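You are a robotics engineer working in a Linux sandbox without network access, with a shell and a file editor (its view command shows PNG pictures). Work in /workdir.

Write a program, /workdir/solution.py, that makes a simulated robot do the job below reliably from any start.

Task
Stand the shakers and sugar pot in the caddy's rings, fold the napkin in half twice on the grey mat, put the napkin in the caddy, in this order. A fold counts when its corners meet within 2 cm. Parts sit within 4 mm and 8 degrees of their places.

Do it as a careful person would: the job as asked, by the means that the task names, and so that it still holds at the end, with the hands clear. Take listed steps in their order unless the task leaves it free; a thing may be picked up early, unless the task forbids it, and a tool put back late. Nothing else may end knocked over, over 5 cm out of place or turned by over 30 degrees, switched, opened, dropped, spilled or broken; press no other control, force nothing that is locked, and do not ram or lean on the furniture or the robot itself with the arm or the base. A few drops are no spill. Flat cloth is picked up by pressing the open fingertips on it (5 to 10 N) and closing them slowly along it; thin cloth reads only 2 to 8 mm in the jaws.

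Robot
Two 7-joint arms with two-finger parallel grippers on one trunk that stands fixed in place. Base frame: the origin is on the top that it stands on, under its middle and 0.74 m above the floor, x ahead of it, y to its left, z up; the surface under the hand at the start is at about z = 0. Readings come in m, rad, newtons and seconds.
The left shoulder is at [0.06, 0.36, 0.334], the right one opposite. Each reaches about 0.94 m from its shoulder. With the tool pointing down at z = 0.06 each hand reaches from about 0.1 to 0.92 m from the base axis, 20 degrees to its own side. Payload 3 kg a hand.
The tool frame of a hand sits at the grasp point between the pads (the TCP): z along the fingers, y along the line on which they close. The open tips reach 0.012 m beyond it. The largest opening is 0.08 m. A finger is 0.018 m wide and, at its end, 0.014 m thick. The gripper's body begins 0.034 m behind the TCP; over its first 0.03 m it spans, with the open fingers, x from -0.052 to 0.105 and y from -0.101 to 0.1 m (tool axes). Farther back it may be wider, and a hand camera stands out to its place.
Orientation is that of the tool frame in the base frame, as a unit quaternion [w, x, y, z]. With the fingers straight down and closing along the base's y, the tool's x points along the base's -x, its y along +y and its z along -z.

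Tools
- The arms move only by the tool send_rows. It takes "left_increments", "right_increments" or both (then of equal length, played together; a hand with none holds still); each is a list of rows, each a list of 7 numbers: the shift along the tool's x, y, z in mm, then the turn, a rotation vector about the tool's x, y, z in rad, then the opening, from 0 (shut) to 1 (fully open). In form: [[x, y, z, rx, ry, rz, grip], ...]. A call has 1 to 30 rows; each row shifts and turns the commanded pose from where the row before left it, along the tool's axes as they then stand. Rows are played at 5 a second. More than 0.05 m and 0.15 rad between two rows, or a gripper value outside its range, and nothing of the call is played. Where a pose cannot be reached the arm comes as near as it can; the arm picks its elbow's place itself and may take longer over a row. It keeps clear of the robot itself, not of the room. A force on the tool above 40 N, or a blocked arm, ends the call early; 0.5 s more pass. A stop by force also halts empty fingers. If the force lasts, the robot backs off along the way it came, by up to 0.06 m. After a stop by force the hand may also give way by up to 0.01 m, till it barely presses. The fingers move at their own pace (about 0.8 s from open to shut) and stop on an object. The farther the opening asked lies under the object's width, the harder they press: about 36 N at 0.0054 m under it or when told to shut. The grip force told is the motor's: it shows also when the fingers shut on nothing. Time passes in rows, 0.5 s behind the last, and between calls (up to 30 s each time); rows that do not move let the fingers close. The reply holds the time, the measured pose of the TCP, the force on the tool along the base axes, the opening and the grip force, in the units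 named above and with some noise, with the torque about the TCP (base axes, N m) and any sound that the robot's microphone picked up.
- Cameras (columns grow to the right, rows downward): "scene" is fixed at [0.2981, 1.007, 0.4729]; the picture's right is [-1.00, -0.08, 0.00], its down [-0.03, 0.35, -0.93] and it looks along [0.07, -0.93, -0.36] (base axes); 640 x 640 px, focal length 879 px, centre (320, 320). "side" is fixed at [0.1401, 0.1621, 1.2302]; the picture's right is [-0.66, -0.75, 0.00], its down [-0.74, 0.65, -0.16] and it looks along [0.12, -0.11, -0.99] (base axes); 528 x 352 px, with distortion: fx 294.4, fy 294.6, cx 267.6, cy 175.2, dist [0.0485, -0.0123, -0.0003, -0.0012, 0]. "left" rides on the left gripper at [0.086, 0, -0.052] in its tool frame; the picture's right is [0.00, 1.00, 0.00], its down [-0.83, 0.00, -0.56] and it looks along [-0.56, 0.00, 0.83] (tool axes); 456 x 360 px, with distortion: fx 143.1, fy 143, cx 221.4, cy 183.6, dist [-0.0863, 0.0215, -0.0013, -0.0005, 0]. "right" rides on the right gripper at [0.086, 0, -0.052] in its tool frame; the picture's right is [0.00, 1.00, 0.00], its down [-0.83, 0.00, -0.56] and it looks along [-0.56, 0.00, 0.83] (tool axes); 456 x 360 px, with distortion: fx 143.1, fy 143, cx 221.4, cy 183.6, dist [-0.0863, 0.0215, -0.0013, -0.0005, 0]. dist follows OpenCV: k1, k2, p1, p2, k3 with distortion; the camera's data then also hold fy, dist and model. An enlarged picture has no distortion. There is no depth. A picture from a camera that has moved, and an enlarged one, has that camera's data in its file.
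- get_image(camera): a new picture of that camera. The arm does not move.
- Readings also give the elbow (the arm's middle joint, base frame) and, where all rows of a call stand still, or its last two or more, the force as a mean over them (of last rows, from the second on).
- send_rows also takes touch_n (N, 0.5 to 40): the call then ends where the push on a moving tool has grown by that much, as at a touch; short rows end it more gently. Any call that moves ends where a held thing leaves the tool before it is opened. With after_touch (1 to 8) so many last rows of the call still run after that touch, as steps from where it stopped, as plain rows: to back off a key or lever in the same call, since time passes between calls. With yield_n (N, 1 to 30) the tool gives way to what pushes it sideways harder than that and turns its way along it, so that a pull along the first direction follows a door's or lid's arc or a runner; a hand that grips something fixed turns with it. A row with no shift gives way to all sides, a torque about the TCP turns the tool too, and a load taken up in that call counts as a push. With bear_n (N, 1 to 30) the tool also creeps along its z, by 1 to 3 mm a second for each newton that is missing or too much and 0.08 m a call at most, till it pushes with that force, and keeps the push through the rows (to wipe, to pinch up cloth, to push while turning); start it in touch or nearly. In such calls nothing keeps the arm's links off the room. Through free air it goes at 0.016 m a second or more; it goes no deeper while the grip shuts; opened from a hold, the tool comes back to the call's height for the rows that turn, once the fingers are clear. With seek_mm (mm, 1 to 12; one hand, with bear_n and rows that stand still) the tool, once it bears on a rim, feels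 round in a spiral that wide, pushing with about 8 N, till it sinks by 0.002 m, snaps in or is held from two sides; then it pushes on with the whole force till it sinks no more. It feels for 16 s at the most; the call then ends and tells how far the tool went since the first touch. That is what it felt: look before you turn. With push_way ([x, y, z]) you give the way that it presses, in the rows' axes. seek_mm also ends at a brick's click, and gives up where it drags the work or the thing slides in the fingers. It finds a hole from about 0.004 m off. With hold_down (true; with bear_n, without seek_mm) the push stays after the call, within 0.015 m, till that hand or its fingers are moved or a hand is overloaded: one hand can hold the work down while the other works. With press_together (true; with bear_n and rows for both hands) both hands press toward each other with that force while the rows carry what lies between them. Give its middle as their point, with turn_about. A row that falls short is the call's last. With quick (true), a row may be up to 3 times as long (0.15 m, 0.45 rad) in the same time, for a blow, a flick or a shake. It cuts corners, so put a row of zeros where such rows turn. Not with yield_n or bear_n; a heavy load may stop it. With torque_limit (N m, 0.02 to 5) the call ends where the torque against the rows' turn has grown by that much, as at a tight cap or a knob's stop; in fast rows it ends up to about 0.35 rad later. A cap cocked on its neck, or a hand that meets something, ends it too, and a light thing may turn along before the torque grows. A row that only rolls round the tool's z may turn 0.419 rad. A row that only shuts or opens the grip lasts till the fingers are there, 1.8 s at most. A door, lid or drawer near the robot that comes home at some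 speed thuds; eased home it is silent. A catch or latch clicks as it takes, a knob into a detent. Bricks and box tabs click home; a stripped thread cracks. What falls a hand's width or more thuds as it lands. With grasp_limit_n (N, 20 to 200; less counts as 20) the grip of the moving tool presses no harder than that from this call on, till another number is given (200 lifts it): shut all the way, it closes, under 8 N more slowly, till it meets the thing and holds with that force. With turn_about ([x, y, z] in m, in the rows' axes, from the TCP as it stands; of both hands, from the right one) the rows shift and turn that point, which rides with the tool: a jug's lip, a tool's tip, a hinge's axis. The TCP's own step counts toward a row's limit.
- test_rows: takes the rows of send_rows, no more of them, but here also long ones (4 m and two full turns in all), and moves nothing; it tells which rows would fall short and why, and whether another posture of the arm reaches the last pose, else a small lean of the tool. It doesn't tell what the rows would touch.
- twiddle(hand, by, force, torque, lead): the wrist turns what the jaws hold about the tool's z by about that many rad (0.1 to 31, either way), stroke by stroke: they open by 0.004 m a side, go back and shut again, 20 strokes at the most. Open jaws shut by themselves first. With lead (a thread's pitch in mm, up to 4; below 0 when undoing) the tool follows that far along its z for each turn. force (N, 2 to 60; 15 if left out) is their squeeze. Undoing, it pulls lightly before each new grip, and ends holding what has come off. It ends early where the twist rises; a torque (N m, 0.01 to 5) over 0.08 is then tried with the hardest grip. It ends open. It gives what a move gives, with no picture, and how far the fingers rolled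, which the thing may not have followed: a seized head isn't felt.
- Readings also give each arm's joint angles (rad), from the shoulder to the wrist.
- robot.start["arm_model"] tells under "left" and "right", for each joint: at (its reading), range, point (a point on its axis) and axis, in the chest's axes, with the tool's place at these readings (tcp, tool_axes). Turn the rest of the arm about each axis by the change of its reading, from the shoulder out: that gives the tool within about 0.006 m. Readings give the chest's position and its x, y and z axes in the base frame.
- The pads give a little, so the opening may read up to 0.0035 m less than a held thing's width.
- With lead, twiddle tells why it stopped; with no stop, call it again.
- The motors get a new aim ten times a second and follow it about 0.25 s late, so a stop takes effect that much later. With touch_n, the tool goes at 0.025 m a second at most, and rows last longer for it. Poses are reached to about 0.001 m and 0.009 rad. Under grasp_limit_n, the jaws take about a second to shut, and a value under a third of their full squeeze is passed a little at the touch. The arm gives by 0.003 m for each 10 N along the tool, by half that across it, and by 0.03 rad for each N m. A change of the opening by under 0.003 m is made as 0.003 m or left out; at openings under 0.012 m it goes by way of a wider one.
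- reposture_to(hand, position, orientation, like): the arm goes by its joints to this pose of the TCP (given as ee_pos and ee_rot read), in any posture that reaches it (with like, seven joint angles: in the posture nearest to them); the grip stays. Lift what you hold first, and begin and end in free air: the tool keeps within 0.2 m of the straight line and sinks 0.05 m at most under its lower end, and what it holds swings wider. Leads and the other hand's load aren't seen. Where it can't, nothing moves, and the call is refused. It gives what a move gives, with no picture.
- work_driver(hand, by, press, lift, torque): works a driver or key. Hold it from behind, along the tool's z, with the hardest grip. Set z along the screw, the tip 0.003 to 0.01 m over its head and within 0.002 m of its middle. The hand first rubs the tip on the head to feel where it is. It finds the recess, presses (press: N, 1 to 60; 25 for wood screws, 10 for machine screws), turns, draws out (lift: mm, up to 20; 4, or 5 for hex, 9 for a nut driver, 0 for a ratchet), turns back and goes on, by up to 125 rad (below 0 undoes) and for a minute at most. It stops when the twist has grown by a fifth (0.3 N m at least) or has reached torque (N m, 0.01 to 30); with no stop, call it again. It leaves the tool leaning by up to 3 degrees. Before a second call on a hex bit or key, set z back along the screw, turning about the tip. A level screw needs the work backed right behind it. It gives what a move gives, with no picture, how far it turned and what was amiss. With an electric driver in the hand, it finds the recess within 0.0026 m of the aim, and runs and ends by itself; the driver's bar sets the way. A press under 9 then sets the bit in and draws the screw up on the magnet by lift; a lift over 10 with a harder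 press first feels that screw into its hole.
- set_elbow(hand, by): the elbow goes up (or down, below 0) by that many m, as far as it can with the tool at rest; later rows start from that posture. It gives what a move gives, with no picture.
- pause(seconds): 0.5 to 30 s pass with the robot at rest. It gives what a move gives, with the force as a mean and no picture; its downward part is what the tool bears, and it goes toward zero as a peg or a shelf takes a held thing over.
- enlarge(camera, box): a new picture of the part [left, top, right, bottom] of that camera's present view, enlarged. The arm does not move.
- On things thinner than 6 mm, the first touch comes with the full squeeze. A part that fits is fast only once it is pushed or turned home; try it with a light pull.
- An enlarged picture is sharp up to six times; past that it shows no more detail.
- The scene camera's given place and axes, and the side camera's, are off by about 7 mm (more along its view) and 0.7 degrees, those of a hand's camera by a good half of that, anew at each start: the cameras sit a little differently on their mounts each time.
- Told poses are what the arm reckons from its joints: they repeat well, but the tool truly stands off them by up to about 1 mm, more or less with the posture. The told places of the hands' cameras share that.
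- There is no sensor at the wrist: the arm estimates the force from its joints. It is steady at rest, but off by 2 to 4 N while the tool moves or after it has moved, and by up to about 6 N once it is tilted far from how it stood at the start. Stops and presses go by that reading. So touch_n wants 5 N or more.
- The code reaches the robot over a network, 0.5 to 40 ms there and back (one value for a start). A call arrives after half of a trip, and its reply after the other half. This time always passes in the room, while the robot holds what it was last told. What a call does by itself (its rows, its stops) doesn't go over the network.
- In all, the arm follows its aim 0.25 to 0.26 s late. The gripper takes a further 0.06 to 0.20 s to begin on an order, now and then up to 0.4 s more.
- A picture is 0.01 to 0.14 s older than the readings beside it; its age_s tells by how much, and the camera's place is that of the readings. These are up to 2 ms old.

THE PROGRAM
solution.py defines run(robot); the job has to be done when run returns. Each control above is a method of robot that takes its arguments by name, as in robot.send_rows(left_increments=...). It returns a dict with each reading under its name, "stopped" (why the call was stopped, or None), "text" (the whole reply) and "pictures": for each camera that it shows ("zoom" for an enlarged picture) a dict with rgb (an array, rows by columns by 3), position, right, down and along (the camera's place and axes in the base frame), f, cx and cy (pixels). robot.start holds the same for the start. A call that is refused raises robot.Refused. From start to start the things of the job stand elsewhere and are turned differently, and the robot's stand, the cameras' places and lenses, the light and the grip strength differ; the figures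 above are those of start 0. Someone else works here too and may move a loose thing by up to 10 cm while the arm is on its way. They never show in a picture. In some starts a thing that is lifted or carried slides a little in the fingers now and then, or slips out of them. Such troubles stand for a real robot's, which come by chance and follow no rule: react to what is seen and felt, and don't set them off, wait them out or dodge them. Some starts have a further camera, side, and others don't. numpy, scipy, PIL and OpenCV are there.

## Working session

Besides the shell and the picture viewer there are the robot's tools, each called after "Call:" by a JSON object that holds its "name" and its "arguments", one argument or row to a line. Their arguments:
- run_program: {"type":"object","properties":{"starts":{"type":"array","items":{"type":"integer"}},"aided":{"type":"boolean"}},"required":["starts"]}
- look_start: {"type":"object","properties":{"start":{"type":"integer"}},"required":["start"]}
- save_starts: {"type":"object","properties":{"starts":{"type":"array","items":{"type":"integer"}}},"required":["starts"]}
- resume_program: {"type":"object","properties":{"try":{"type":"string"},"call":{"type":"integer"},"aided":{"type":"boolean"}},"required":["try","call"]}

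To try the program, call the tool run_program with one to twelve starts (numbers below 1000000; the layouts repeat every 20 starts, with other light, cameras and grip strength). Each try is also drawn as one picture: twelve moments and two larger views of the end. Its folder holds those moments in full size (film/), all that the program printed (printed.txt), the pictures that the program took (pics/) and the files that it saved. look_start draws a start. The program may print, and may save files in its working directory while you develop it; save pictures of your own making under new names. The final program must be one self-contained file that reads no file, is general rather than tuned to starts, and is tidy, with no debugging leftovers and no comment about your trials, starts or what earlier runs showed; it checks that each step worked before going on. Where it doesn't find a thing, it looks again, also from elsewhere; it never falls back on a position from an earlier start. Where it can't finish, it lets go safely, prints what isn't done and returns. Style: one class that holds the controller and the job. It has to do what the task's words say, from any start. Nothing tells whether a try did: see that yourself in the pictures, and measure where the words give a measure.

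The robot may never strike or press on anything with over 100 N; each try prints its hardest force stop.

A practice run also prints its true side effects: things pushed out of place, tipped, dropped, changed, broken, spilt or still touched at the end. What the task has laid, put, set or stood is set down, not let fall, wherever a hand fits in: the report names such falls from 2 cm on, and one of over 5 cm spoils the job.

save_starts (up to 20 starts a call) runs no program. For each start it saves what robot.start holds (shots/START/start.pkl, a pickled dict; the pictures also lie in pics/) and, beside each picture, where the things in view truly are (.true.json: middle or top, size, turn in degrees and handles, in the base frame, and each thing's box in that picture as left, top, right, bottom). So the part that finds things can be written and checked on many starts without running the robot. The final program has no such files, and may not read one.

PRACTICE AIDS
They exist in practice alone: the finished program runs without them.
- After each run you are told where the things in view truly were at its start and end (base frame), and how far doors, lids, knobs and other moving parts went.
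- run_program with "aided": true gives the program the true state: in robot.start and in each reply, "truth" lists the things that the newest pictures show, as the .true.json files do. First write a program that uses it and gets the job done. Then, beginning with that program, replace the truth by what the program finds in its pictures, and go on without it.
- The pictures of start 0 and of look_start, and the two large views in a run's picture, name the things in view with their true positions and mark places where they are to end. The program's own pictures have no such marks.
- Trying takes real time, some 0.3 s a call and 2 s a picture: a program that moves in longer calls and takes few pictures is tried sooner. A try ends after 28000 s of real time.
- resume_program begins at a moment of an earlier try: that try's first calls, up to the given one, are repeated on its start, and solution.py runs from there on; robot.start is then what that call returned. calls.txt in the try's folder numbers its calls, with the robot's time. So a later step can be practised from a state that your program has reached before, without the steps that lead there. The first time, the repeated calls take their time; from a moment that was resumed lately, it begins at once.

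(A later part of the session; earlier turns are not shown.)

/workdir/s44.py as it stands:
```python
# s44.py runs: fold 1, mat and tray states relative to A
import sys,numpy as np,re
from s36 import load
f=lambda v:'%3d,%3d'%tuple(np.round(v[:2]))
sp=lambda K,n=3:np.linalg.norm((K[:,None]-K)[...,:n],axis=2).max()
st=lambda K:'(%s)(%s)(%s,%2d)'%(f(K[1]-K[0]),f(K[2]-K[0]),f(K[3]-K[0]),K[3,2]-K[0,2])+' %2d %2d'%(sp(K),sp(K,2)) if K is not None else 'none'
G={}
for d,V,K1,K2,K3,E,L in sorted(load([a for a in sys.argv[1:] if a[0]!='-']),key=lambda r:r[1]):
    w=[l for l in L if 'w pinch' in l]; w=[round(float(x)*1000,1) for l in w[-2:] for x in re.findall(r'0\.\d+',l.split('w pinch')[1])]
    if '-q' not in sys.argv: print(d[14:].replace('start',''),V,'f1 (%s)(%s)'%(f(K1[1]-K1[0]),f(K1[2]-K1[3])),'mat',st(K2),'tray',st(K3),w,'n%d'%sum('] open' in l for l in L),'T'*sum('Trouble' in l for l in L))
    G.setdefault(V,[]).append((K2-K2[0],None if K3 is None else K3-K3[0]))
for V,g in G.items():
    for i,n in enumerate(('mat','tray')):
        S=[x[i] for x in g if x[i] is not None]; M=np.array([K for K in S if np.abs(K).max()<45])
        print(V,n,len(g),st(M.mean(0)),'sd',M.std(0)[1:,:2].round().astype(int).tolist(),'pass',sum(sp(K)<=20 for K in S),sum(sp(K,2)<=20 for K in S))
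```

```bash
cd /workdir && python3 s44.py 148 2>&1 | cut -c1-150; diff <(grep -v '#D' runs/147_start52/solution.py) <(grep -v '#D' runs/148_start64/solution.py) | grep "^>" | cut -c1-170 | head -50; python3 s44.py 119 121 123 124 2>&1 | cut -c1-150
```

```text
148_64 0 f1 (  4,  6)(  1, -6) mat (  2, 10)(-22, -1)( -5, -4, 6) 26 26 tray ( -1, 19)(-28,  6)(  0, 10, 7) 30 29 [8.4, 3.6, 3.2] n25 
148_66 0 f1 (  3,  4)(  0, -6) mat (  2,  8)(  1, -2)( 10,  3, 3) 10 10 tray (  0, 11)( -2,  1)( 18,  5, 9) 21 20 [8.6, 5.3, 4.3] n25 
148_68 0 f1 (  2,  4)(  0, -7) mat ( -1,  8)( -4, -4)(  4,  0, 5) 13 12 tray (  0, 12)( -7,  0)( 21,  5,11) 29 28 [2.9, 3.6, 3.2] n27 
148_70 0 f1 (  5,  5)(  1, -6) mat (  4,  7)(-20, -4)( -3, -2, 7) 26 26 tray (  4,  9)(-20, -4)( -1,  2, 8) 27 27 [3.5, 2.7, 3.1] n27 
148_72 0 f1 (  5,  5)(  2, -5) mat (  2,  9)(-12,  2)(  8,  4,11) 20 20 tray (  2, 18)(-15, 10)( 19, 17, 6) 35 34 [8.6, 3.5, 3.1] n27 
148_74 0 f1 (  5,  6)( -1, -5) mat (  1, 10)( -5,-10)(  7, -7, 7) 21 20 tray ( -4, 25)(-14,  5)(  1, 13, 6) 25 25 [7.9, 3.6, 3.6] n27 
148_65 1 f1 (  3,  3)( -2,-13) mat (  2,  5)(  0, -9)(  7,  8,14) 20 18 tray (  1,  9)( -2, -6)( 10,  8,11) 21 18 [8.5, 3.9, 3.1] n25 
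148_67 1 f1 (  2,  3)(  1,-13) mat ( -1,  7)(-16, -6)( 57, 71, 4) 106 106 tray ( -1, 10)(-21,  2)( 71, 55, 2) 106 106 [2.6, 3.6, 3.1] n27 
148_69 1 f1 (  0,  4)(  1,-14) mat ( -2,  7)(-10,  0)(  0, 15,11) 18 18 tray ( -2,  9)(-18, 13)( -4, 21, 5) 22 22 [2.4, 3.4, 2.9] n27 
148_71 1 f1 (  4,  2)(  2, -6) mat (  2,  5)(-18, -2)(  0, -3, 7) 21 21 tray (  6, 16)(-14,  2)(  3,  1, 7) 24 24 [2.9, 2.9, 4.4] n27 
148_73 1 f1 (  1,  7)( -3, -6) mat ( -3, 14)(-13, -3)( -2, -2, 1) 19 19 tray ( -6, 26)(-21, 12)(  5, 14, 2) 26 26 [3.0, 3.3, 3.6] n27 T
148_75 1 f1 (  2,  5)(  1, -6) mat (  0,  8)(-17, -1)(  0,  0, 3) 19 19 tray ( -6, 22)(-25, 13)(  3, 16, 3) 28 28 [9.0, 3.5, 3.5] n27 
0 mat 6 (  2,  9)(-10, -3)(  4, -1, 6) 17 16 sd [[1, 1], [8, 4], [6, 4]] pass 2 2
0 tray 6 (  0, 16)(-14,  3)( 10,  9, 7) 25 24 sd [[2, 6], [8, 5], [10, 5]] pass 0 0
1 mat 6 (  0,  8)(-12, -3)(  1,  4, 7) 15 15 sd [[2, 3], [6, 3], [3, 7]] pass 3 4
1 tray 6 ( -1, 16)(-16,  7)(  3, 12, 5) 21 20 sd [[5, 7], [8, 8], [4, 7]] pass 0 1
> DOUBLE_MARGINS, DOUBLE_FLAP = (0.022, 0.031), 0.036
>     def fold_once(self, outline):
>         corners = corners_of(outline)
>         share = area_of(outline) / NAPKIN ** 2
>         flat = is_flat(corners, share)
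>         print("open", round(share, 2), flat, is_askew(outline), [((c.point * 1000).round().astype(int).tolist(), round(c.merit, 2)) for c in corners])
>         flat = flat and (self.turns >= 3 or is_askew(outline))
>         pair = self.corner_pair(corners, len(outline), flat) if share > 0.33 else None
>         if pair is None:
>             return self.slide_across(corners)
>         points, grips = pair
>         self.stretched = not self.stretched and share > 0.6 and length(points[1] - points[0]) < NAPKIN - 0.025
>         if self.stretched:
>             return self.stretch(grips)
>         self.tried += points
>         if flat and grips["left"].inward[1] < -0.8:
>             grips = self.pinch(self.aim(grips, 1))
>             trueK(self, "held")
>             if self.fold_over(grips, False):
>                 return
>             grips = self.as_held(grips)
>         else:
>             self.hover(grips)
>             grips = self.pinch(grips)
>         self.lay_out(grips, self.hang(grips))
>     global ALLOWANCES
>     job = begin(robot); V = layout(job) % 2; print('VAR', V); y = (0.0, 0.005)[V]
>     ALLOWANCES = ({"left": (0.018 + y, -0.007), "right": (0.008 + y, 0.003)}, {"left": (0.007, 0.0025), "right": (0.004, -0.0025)})
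121_121  f1 (  3,  4)( -1, -9) mat (  2,  8)( -2, -3)(  7,  4,11) 13 11 tray (  3, 14)(  0,  5)(  0, 14, 5) 14 14 [3.2, 3.2, 3.2] n24 
121_128  f1 (  3,  3)(  1, -9) mat (  2,  5)(-15, -8)( -5, -1, 9) 21 21 tray (  2,  7)(-17, -3)(-10,  8, 5) 21 21 [3.2, 3.2, 3.6] n24 
121_134  f1 (  2,  2)(  0, -5) mat (  2,  4)( -7, -7)(  4, -6, 2) 14 14 tray (  3,  6)( -8, -7)( 11,-10, 0) 19 19 [6.7, 4.0, 4.0] n24 TTTTT
121_135  f1 (  0, -1)(-17, -5) mat (  0, -9)(-23, -3)(  0,-20, 0) 32 28 tray ( -2,-11)(-18, -3)(-15,-20, 0) 25 25 [2.5, 2.8, 3.5] n34 TTT
121_136  f1 (  3,  4)( -1,-10) mat (  1,  6)(-15, -4)(  2,  4,13) 20 18 tray (  1,  8)(-16,  8)(  0,  7, 3) 18 17 [3.6, 3.6, 3.3] n24 T
121_137  f1 (  8,-22)(-17, 10) mat (  9,-23)(  1,-16)( 11,-22,11) 26 24 tray (  3,-15)(  9,-13)( 13,-21,11) 27 24 [2.2, 3.0, 3.5] n30 
121_139  f1 (  4,  4)(  1, -7) mat (  2,  6)( -2, -4)(  6,  1,10) 13 10 tray (  4,  9)(  3,  1)( 12,  8, 7) 16 14 [4.3, 3.4, 3.1] n24 T
121_140  f1 (  4,  3)(  1, -8) mat (  2,  6)( -4, -5)(  8,  0,11) 13 13 tray (  4, 14)(  3,  3)( 15,  3, 4) 17 15 [8.7, 3.7, 3.4] n24 
121_142  f1 (  3,  3)( -2,-10) mat (  2,  7)( -3, -5)(  9, -1,11) 15 13 tray (  3,  8)(  5, -3)( 25, -4, 8) 26 25 [4.6, 3.2, 3.5] n24 T
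121_143  f1 (  4,  3)( -2, -8) mat (  2,  5)( -7,  1)(  3,  5, 4) 11 10 tray (  3,  6)(  2,  4)( 23,  9, 7) 25 24 [4.6, 4.6, 3.2] n24 T
123_0  f1 (  2,  4)( -1, -8) mat (  1,  6)( -4, -2)(  2,  4, 5) 10  9 tray none [2.0, 2.2, 6.5, 3.4] n19 
123_2  f1 (  7,  2)(  2, -4) mat (  5,  4)(-17, -2)(  5, -4, 9) 23 22 tray none [2.4, 1.9, 8.4, 3.2] n19 
123_3  f1 (  2,  3)( -3,-12) mat (  0,  7)( -4, -2)(  9,  6,14) 20 15 tray none [2.2, 2.2, 4.6, 3.7] n19 
123_4  f1 (  3,  3)(  0, -7) mat (  2,  4)( -2, -5)(  7,  2,12) 14 11 tray none [2.0, 1.7, 3.1, 4.1] n19 
123_5  f1 (  4,  4)(  0, -9) mat (  2,  7)( -6,-12)(  7, -9, 3) 21 20 tray none [2.2, 2.2, 2.8, 3.5] n19 
123_6  f1 (  3,  4)(  0, -9) mat (  2,  6)(-11, -8)(  3, -8, 2) 20 19 tray none [2.2, 2.2, 7.3, 3.4] n19 
123_7  f1 (  4,  3)( -4,-10) mat (  3,  6)( -9, -3)( -2,  9,12) 16 15 tray none [2.1, 2.3, 3.1, 3.1] n19 
123_8  f1 (  4,  4)(  0, -9) mat (  3,  7)( -1, -6)( 13, -8, 2) 18 18 tray none [2.4, 2.4, 10.2, 4.8] n19 
123_9  f1 (  2,  4)(  0, -9) mat (  1,  6)(-13,-11)(  4, -7, 3) 22 22 tray none [2.1, 2.1, 3.2, 4.8] n19 
123_10  f1 (  3,  5)(  1,-12) mat (  3,  7)(-10, -2)(  9,  2,14) 21 19 tray none [2.3, 2.0, 3.0, 3.6] n19 
123_11  f1 (  2,  4)(  0, -9) mat (  1,  7)(-16, -7)( -1, -4, 3) 22 22 tray none [2.1, 2.1, 3.6, 3.6] n19 
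124_0  f1 (  2,  4)(  3, -7) mat (  1,  5)( -5, -7)( 12, -3, 9) 18 17 tray none [2.2, 2.2, 8.9, 2.5] n20 
124_2  f1 (  5,  2)(  2, -4) mat (  5,  5)( -8,  3)(  8,  5, 4) 16 16 tray (  6,  4)(-16,  2)(  1,  7,-1) 22 22 [8.9, 3.0, 4.3] n28 
124_3  f1 (  2,  5)(  0, -7) mat (  0,  7)( -2, -7)( 14, -5, 3) 18 18 tray (  0, 11)(  1, -1)( 18, -2, 1) 22 22 [8.5, 3.6, 6.1] n28 T
124_4  f1 (  4,  3)(  2, -6) mat (  3,  5)( -1, -2)( 15,  2,11) 19 16 tray (  1,  8)(  0,  0)( 17, -3, 3) 19 19 [8.5, 3.1, 3.1] n28 T
124_5  f1 (  4,  3)(  1, -6) mat (  4,  5)(  2, -7)( 19, -3,12) 22 19 tray (  3,  7)(  4, -6)( 21, -7, 0) 22 22 [9.7, 3.5, 3.4] n28 T
124_6  f1 (  1,  6)( -1, -9) mat (  0,  9)(  3, -1)( 13,  7,11) 18 14 tray ( -3, 11)( -2,  5)(  7, 13, 6) 15 14 [3.4, 4.8, 3.9] n26 
124_7  f1 (  1,  5)(  0,-11) mat (  0,  7)(-13,  6)(  5, 10,13) 19 18 tray (  0,  5)(-22, 10)(-16, 15,-5) 26 24 [2.6, 3.1, 8.6] n28 
124_8  f1 (  4,  4)(  0, -7) mat (  2,  6)(  2, -3)( 13,  1, 3) 13 13 tray (  1,  7)(  1,  2)( 13,  5,-3) 14 13 [9.9, 4.2, 5.1] n28 
124_9  f1 (  6,  4)(  0, -5) mat (  4,  6)(  1,  1)( 13,  0, 5) 13 13 tray (  2,  9)(  2,  4)( 17,  1,10) 20 17 [8.9, 3.2, 2.9] n28 
124_10  f1 (  1,  7)(  3, -3) mat (  1, 10)( -5,  7)( 16,  7,13) 21 21 tray (  0, 10)( -1,  8)( 12, 11,-2) 16 16 [9.9, 3.0, 3.3] n28 T
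124_11  f1 (  4,  3)(  1, -7) mat (  2,  7)(  0, -1)( 14, -1,10) 17 14 tray (  2, 10)(  6,  0)( 22, -3, 2) 24 23 [10.5, 3.6, 3.3] n28 T
119_0 (0.0005, 0.04, 0) (-0.02, 0.04) f1 (  4,  6)( -1, -8) mat (  2,  9)( -6,  0)(  6,  5,11) 15 13 tray ( -5, 27)(-17, 28)( -5, 33,-6) 33 33 [3.7, 3
119_4 (0.0005, 0.04, 0) (-0.02, 0.04) f1 (  4,  6)( -1, -7) mat (  3,  7)( -7,  3)(  6,  7,12) 15 13 tray (  1,  9)(-10, 10)( -2, 14, 2) 14 14 [3.1, 3
119_7 (0.0005, 0.04, 0) (-0.02, 0.04) f1 (  3,  5)( -1, -6) mat (  2,  7)( -5,  0)(  3,  5, 5) 11  9 tray (  4, 13)( -8,  9)( 10, 14, 3) 18 18 [8.6, 3
119_10 (0.0005, 0.04, 0) (-0.02, 0.04) f1 (  3,  5)( -1, -9) mat (  2,  8)( -6,  3)(  6, 11,13) 18 14 tray ( -1, 11)( -8, 10)( 16, 21, 5) 26 26 [8.9, 
119_3 (0.0005, 0.047, -0.015) (-0.02, 0.04) f1 (  4,  3)(  0, -7) mat (  2,  6)(-12,  0)(  4,  1,11) 16 16 tray (  3, 12)(-15,  9)( 35,  6, 6) 50 50 [
119_6 (0.0005, 0.047, -0.015) (-0.02, 0.04) f1 (  5,  3)(  0, -6) mat (  4,  6)( -4,  0)(  6,  3,10) 12 10 tray (  6, 12)( -6,  7)( 17, 17, 9) 26 25 [
119_9 (0.0005, 0.047, -0.015) (-0.02, 0.04) f1 (  4,  4)(  1, -6) mat (  3,  8)( -9,  8)(  7,  6,10) 17 16 tray (  6, 10)( -7, 11)( 24, 16, 6) 32 31 [
119_2 (0.0005, 0.054, 0) (-0.02, 0.04) f1 (  6,  3)(  1, -4) mat (  4,  6)( -5,  5)(  7,  7,10) 14 12 tray (  2,  7)(-13, 17)( 25, 11, 1) 38 38 [9.2, 
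119_5 (0.0005, 0.054, 0) (-0.02, 0.04) f1 (  3,  4)( -2,-11) mat (  2,  7)( -7, -1)(  3,  1, 4) 13 12 tray (  3, 17)( -8,  7)(  0, 11, 5) 17 17 [10.6,
119_8 (0.0005, 0.054, 0) (-0.02, 0.04) f1 (  4,  5)( -3, -7) mat (  2,  7)( -5,  0)(  6,  3, 3) 11 11 tray (  4, 13)( -3,  6)( 31,  7, 1) 34 34 [8.1, 
119_11 (0.0005, 0.054, 0) (-0.02, 0.04) f1 (  4,  3)( -2, -6) mat (  3,  8)( -3,  5)(  8,  5, 7) 11 11 tray (  4, 17)( -6, 16)(  8, 14,-6) 19 17 [9.0,
 mat 32 (  2,  5)( -6, -4)(  8, -1, 7) 14 14 sd [[2, 6], [6, 5], [6, 7]] pass 19 24
 tray 32 (  2,  6)( -3,  1)(  9,  2, 3) 12 12 sd [[2, 7], [9, 5], [12, 10]] pass 9 10
(0.0005, 0.04, 0) (-0.02, 0.04) mat 4 (  2,  8)( -6,  2)(  5,  7,10) 13 12 sd [[0, 1], [1, 2], [1, 2]] pass 4 4
(0.0005, 0.04, 0) (-0.02, 0.04) tray 4 (  0, 15)(-11, 14)(  5, 20, 1) 21 21 sd [[3, 7], [4, 8], [9, 8]] pass 2 2
(0.0005, 0.047, -0.015) (-0.02, 0.04) mat 3 (  3,  7)( -8,  3)(  6,  3,10) 14 14 sd [[1, 1], [3, 4], [1, 2]] pass 3 3
(0.0005, 0.047, -0.015) (-0.02, 0.04) tray 3 (  5, 11)( -9,  9)( 25, 13, 7) 35 34 sd [[1, 1], [4, 2], [7, 5]] pass 0 0
(0.0005, 0.054, 0) (-0.02, 0.04) mat 4 (  3,  7)( -5,  2)(  6,  4, 6) 11 11 sd [[1, 1], [1, 3], [2, 2]] pass 4 4
(0.0005, 0.054, 0) (-0.02, 0.04) tray 4 (  3, 14)( -8, 12)( 16, 11, 0) 23 23 sd [[1, 4], [4, 5], [13, 2]] pass 2 2
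```

```bash
cd /workdir && python3 s44.py 111 112 113 114 115 116 117 118 120 122 2>&1 | cut -c1-150 | head -50; for r in 111 119 120 121 122 123 124; do f=$(ls -d runs/${r}_* | head -1); echo $f; grep -E -A1 "^ALLOWANCES" $f/solution.py;  grep -E "DOUBLE_MARGINS, |^PINCHES|^PACES" $f/solution.py; done
```

```text
111_114  f1 (  4,  7)(  1, -5) mat (  2, 11)( -6,  4)(  8,  4, 7) 14 14 tray ( -2, 22)(-19, 29)( -5, 27,-6) 35 34 [2.4, 3.4, 2.4] n23 T
111_115  f1 (  5,  4)( -2, -6) mat (  4,  6)( -5,  1)( 10,  1,10) 15 15 tray (  2, 19)(-13, 29)(  9, 28,-3) 32 31 [7.6, 3.5, 4.9] n23 TT
111_116  f1 (  2,  5)( -2, -5) mat (  1,  8)( -5,  0)(  7,  5,11) 13 13 tray (  5, 15)( -3,  5)( 18, 14, 7) 23 22 [8.7, 3.0, 3.8] n23 
111_117  f1 (  2,  4)( -2, -7) mat (  1,  8)( -7,  2)(  3,  6,12) 13 10 tray ( -3, 26)(-18, 31)(-15, 38,-8) 41 40 [3.0, 3.0, 2.7] n23 T
122_3 (0.045, 0.035, -0.35) f1 (  2,  3)(  0,-11) mat (  0,  6)(-16, -5)( -4,  1,12) 19 19 tray ( -1,  9)(-19,  0)(-12,  4, 4) 20 20 [3.9, 4.0, 3.2] n
122_6 (0.045, 0.035, -0.35) f1 (  3,  3)(  1, -9) mat (  2,  6)( -5, -5)(  8,  3,13) 18 15 tray (  1, 11)( -7,  0)(  2,  5,12) 15 13 [8.1, 3.4, 3.1] n
122_9 (0.045, 0.035, -0.35) f1 (  3,  3)( -1, -7) mat (  2,  5)(-14, -6)(  6, -5,11) 20 20 tray (  0, 13)(-20,  6)( -4,  3, 4) 21 21 [3.3, 3.3, 3.9] n
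120_0 (0.047, 0.001) f1 (  2,  3)( -1, -9) mat (  1,  6)( -8, -1)(  2,  3,11) 12 11 tray ( -1,  8)( -8,  7)( -4,  9, 5) 11 10 [7.0, 3.7, 4.3] n23 
120_5 (0.047, 0.001) f1 (  4,  3)(  1, -7) mat (  3,  7)( -3,  0)( 12,  4,10) 17 15 tray (  1, 13)( -6, 15)(  6, 14, 3) 16 16 [10.0, 3.5, 4.1] n23 
120_9 (0.047, 0.001) f1 (  5,  3)(  1, -5) mat (  5,  6)(-14, 17)( 12, -1, 0) 31 31 tray (  5, 15)(-12, 15)(  1, 11,-2) 19 19 [3.4, 3.3, 3.3] n23 
120_3 (0.047, 0.003) f1 (  4,  5)(  2, -6) mat (  2,  9)( -4,  3)(  9,  8,13) 17 13 tray ( -1, 17)( -5, 12)( 10, 19, 5) 22 21 [9.5, 4.6, 4.3] n23 
120_7 (0.047, 0.003) f1 (  2,  5)(  2, -7) mat (  1,  8)( -8, -1)(  3,  3, 4) 15 12 tray (  2, 11)(-14,  6)( 17, 10, 6) 31 31 [4.4, 3.1, 4.7] n23 
120_11 (0.047, 0.003) f1 (  3,  6)(  1, -5) mat (  3, 10)( -4,  6)(  7,  8, 9) 13 11 tray (  2, 14)( -2, 12)( 11, 12, 1) 16 16 [8.4, 3.6, 3.6] n23 
122_0 (0.047, 0.015, 0) f1 (  4,  3)(  0, -9) mat (  3,  6)( -7, -5)(  9, -1,11) 17 16 tray (  2,  8)( -8, -6)( 14, -4, 2) 22 22 [3.2, 3.7, 3.2] n22 
122_4 (0.047, 0.015, 0) f1 (  4,  2)(  1, -8) mat (  3,  4)(-13, -7)(  5,  0,11) 20 19 tray (  0, 18)(-19,  6)(-18, 16, 3) 24 24 [3.7, 3.4, 3.1] n24 
122_7 (0.047, 0.015, 0) f1 (  2,  6)( -2, -5) mat (  1,  8)( -5,  7)(  6,  8,16) 18 11 tray (  0, 11)( -6, 16)(  4, 19, 6) 20 19 [9.4, 4.2, 4.4] n22 
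122_10 (0.047, 0.015, 0) f1 (  2,  4)( -2,-12) mat (  1,  6)(-12, -4)(  4,  0, 3) 16 16 tray (  1,  8)(-14, -2)( -8,  7, 5) 18 18 [8.6, 3.6, 3.3] n24 
122_2 (0.047, 0.03, 0) f1 (  4,  3)(  1, -8) mat (  3,  3)(-10, -3)(  0,  4, 8) 14 14 tray (  1,  0)(-67, 22)(-64, 30,-38) 81 71 [3.5, 3.8, 2.4] n24 
122_5 (0.047, 0.03, 0) f1 (  3,  5)( -2,-12) mat (  2,  7)( -6, -1)(  5,  7,11) 14 13 tray (  1,  9)(-10,  1)(  0,  7,10) 13 13 [4.2, 3.5, 4.0] n24 
122_8 (0.047, 0.03, 0) f1 (  2,  3)(  0, -7) mat (  2,  5)( -6, -2)(  6,  6,13) 18 14 tray ( -2, 10)(-14,  9)( -2, 22, 6) 22 22 [3.3, 3.9, 3.3] n22 
122_11 (0.047, 0.03, 0) f1 (  4,  3)(  0, -7) mat (  3,  6)( -3, -1)(  5,  3, 4) 10  9 tray (-13, 16)(-26,  9)(-25, 14, 0) 28 28 [10.5, 3.6, 3.6] n24 
120_2 (0.054, 0.001) f1 (  4,  4)(  2, -5) mat (  2,  6)(-23,  5)( -2,  1, 7) 25 25 tray (  0, 16)(-26, 18)(-15, 22,-2) 32 31 [8.9, 3.5, 3.8] n23 
120_6 (0.054, 0.001) f1 (  3,  5)(  0, -6) mat (  2,  7)( -6,  6)(  8,  5,12) 15 14 tray (  2, 10)(-15, 17)( -4, 13, 1) 22 22 [2.5, 4.2, 4.2] n23 
120_10 (0.054, 0.001) f1 (  3,  5)( -2, -8) mat (  1, 10)( -5,  1)(  5,  7,13) 15 11 tray (  1, 15)( -5, 17)(  1, 20,-2) 20 20 [3.0, 3.3, 3.3] n23 
120_4 (0.054, 0.003) f1 (  5,  5)(  2, -6) mat (  4,  6)( -8,  3)(  8,  6,10) 16 16 tray (  6,  7)(-13, 10)( 11,  7, 9) 24 24 [8.5, 2.7, 4.1] n21 
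120_8 (0.054, 0.003) f1 (  3,  6)( -1, -8) mat (  1, 11)( -3,  3)(  6, 10,11) 16 11 tray (  3, 17)( -3, 18)( 20, 22,-1) 29 29 [3.3, 4.5, 3.9] n23 
120_12 (0.054, 0.003) f1 (  4,  5)(  0, -7) mat (  3,  9)( -5,  3)(  6,  5, 4) 11 11 tray (  4, 14)( -1,  6)( 27,  5, 1) 28 28 [10.1, 3.4, 4.3] n23 
 mat 4 (  2,  8)( -6,  2)(  7,  4,10) 13 12 sd [[1, 2], [1, 1], [3, 2]] pass 4 4
 tray 4 (  0, 20)(-13, 24)(  2, 27,-2) 27 26 sd [[3, 4], [6, 11], [13, 9]] pass 0 0
(0.045, 0.035, -0.35) mat 3 (  1,  6)(-12, -5)(  3,  0,12) 17 17 sd [[1, 0], [5, 0], [5, 3]] pass 2 2
(0.045, 0.035, -0.35) tray 3 (  0, 11)(-15,  2)( -5,  4, 6) 17 17 sd [[1, 2], [6, 3], [6, 1]] pass 1 1
(0.047, 0.001) mat 3 (  3,  6)( -8,  5)(  9,  2, 7) 18 17 sd [[2, 0], [4, 8], [5, 2]] pass 2 2
(0.047, 0.001) tray 3 (  2, 12)( -9, 12)(  1, 11, 2) 15 15 sd [[2, 3], [2, 4], [4, 2]] pass 3 3
(0.047, 0.003) mat 3 (  2,  9)( -5,  3)(  6,  6, 8) 12 12 sd [[1, 1], [2, 3], [2, 2]] pass 3 3
(0.047, 0.003) tray 3 (  1, 14)( -7, 10)( 13, 14, 4) 20 20 sd [[1, 2], [5, 3], [3, 4]] pass 1 1
(0.047, 0.015, 0) mat 4 (  2,  6)( -9, -2)(  6,  2,10) 16 15 sd [[1, 1], [3, 5], [2, 4]] pass 3 4
(0.047, 0.015, 0) tray 4 (  1, 11)(-12,  4)( -2, 10, 4) 14 14 sd [[1, 4], [5, 8], [12, 9]] pass 1 2
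(0.047, 0.03, 0) mat 4 (  2,  5)( -6, -2)(  4,  5, 9) 13 12 sd [[0, 1], [2, 1], [2, 2]] pass 4 4
(0.047, 0.03, 0) tray 4 ( -5, 12)(-17,  6)( -9, 14, 5) 17 17 sd [[6, 3], [7, 4], [11, 6]] pass 1 1
(0.054, 0.001) mat 3 (  2,  8)(-11,  4)(  4,  4,10) 15 15 sd [[0, 2], [8, 2], [4, 2]] pass 2 2
(0.054, 0.001) tray 3 (  1, 14)(-15, 17)( -6, 18,-1) 23 23 sd [[1, 3], [9, 0], [7, 4]] pass 0 0
(0.054, 0.003) mat 3 (  3,  9)( -5,  3)(  7,  7, 8) 12 12 sd [[1, 2], [2, 0], [1, 2]] pass 3 3
(0.054, 0.003) tray 3 (  4, 13)( -6, 11)( 19, 11, 3) 25 25 sd [[1, 4], [5, 5], [7, 8]] pass 0 0
runs/111_start101
ALLOWANCES = ({"left": (0.018, -0.007), "right": (0.008, 0.003)}, {"left": (0.011, -0.001), "right": (0.008, 0.001)})
TRAIL, ROUNDS = 0.045, 12
SLIDE_MARGIN, FOLD_MARGIN, DOUBLE_MARGINS, DOUBLE_FLAP, SPINE_FLAP = 0.025, 0.04, (0.022, 0.031), 0.036, 0.04
runs/119_start0
ALLOWANCES = ({"left": (0.018, -0.007), "right": (0.008, 0.003)}, {"left": (0.011, -0.001), "right": (0.008, 0.001)})
TRAIL, ROUNDS = 0.045, 12
SLIDE_MARGIN, FOLD_MARGIN, DOUBLE_MARGINS, DOUBLE_FLAP, SPINE_FLAP = 0.025, 0.04, (0.022, 0.031), 0.036, 0.04
runs/120_start0
ALLOWANCES = ({"left": (0.018, -0.007), "right": (0.008, 0.003)}, {"left": (0.011, -0.001), "right": (0.008, 0.001)})
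TRAIL, ROUNDS = 0.045, 12
SLIDE_MARGIN, FOLD_MARGIN, DOUBLE_MARGINS, DOUBLE_FLAP, SPINE_FLAP = 0.025, 0.04, (0.022, 0.031), 0.036, 0.04
runs/121_start121
ALLOWANCES = ({"left": (0.023, -0.007), "right": (0.012, 0.003)}, {"left": (0.011, 0.002), "right": (0.008, -0.002)})
TRAIL, ROUNDS = 0.045, 12
SLIDE_MARGIN, FOLD_MARGIN, DOUBLE_MARGINS, DOUBLE_FLAP, SPINE_FLAP = 0.025, 0.04, (0.022, 0.031), 0.036, 0.047
PINCHES = {1: (0.0015, 0.0008), 2: (0.001, 0.0016), 4: (0.0025, 0.0005)}
runs/122_start0
ALLOWANCES = ({"left": (0.023, -0.007), "right": (0.012, 0.003)}, {"left": (0.011, 0.002), "right": (0.008, -0.002)})
TRAIL, ROUNDS = 0.045, 12
SLIDE_MARGIN, FOLD_MARGIN, DOUBLE_MARGINS, DOUBLE_FLAP, SPINE_FLAP = 0.025, 0.04, (0.022, 0.031), 0.036, 0.047
PINCHES = {1: (0.0015, 0.0008), 2: (0.001, 0.0016), 4: (0.0025, 0.0005)}
runs/123_start0
ALLOWANCES = ({"left": (0.023, -0.007), "right": (0.012, 0.003)}, {"left": (0.011, 0.002), "right": (0.008, -0.002)})
TRAIL, ROUNDS = 0.045, 12
SLIDE_MARGIN, FOLD_MARGIN, DOUBLE_MARGINS, DOUBLE_FLAP, SPINE_FLAP = 0.025, 0.04, (0.022, 0.031), 0.036, 0.047
PINCHES = {1: (0.0015, 0.0008), 2: (0.001, 0.0016), 4: (0.0025, 0.0005)}
runs/124_start0
ALLOWANCES = ({"left": (0.028, -0.007), "right": (0.009, 0.003)}, {"left": (0.005, 0.002), "right": (0.002, -0.002)})
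TRAIL, ROUNDS = 0.045, 12
SLIDE_MARGIN, FOLD_MARGIN, DOUBLE_MARGINS, DOUBLE_FLAP = 0.025, 0.04, (0.022, 0.031), 0.036
PINCHES = {1: (0.0015, 0.0008), 2: (0.001, 0.0016), 4: (0.003, 0.0008)}
```

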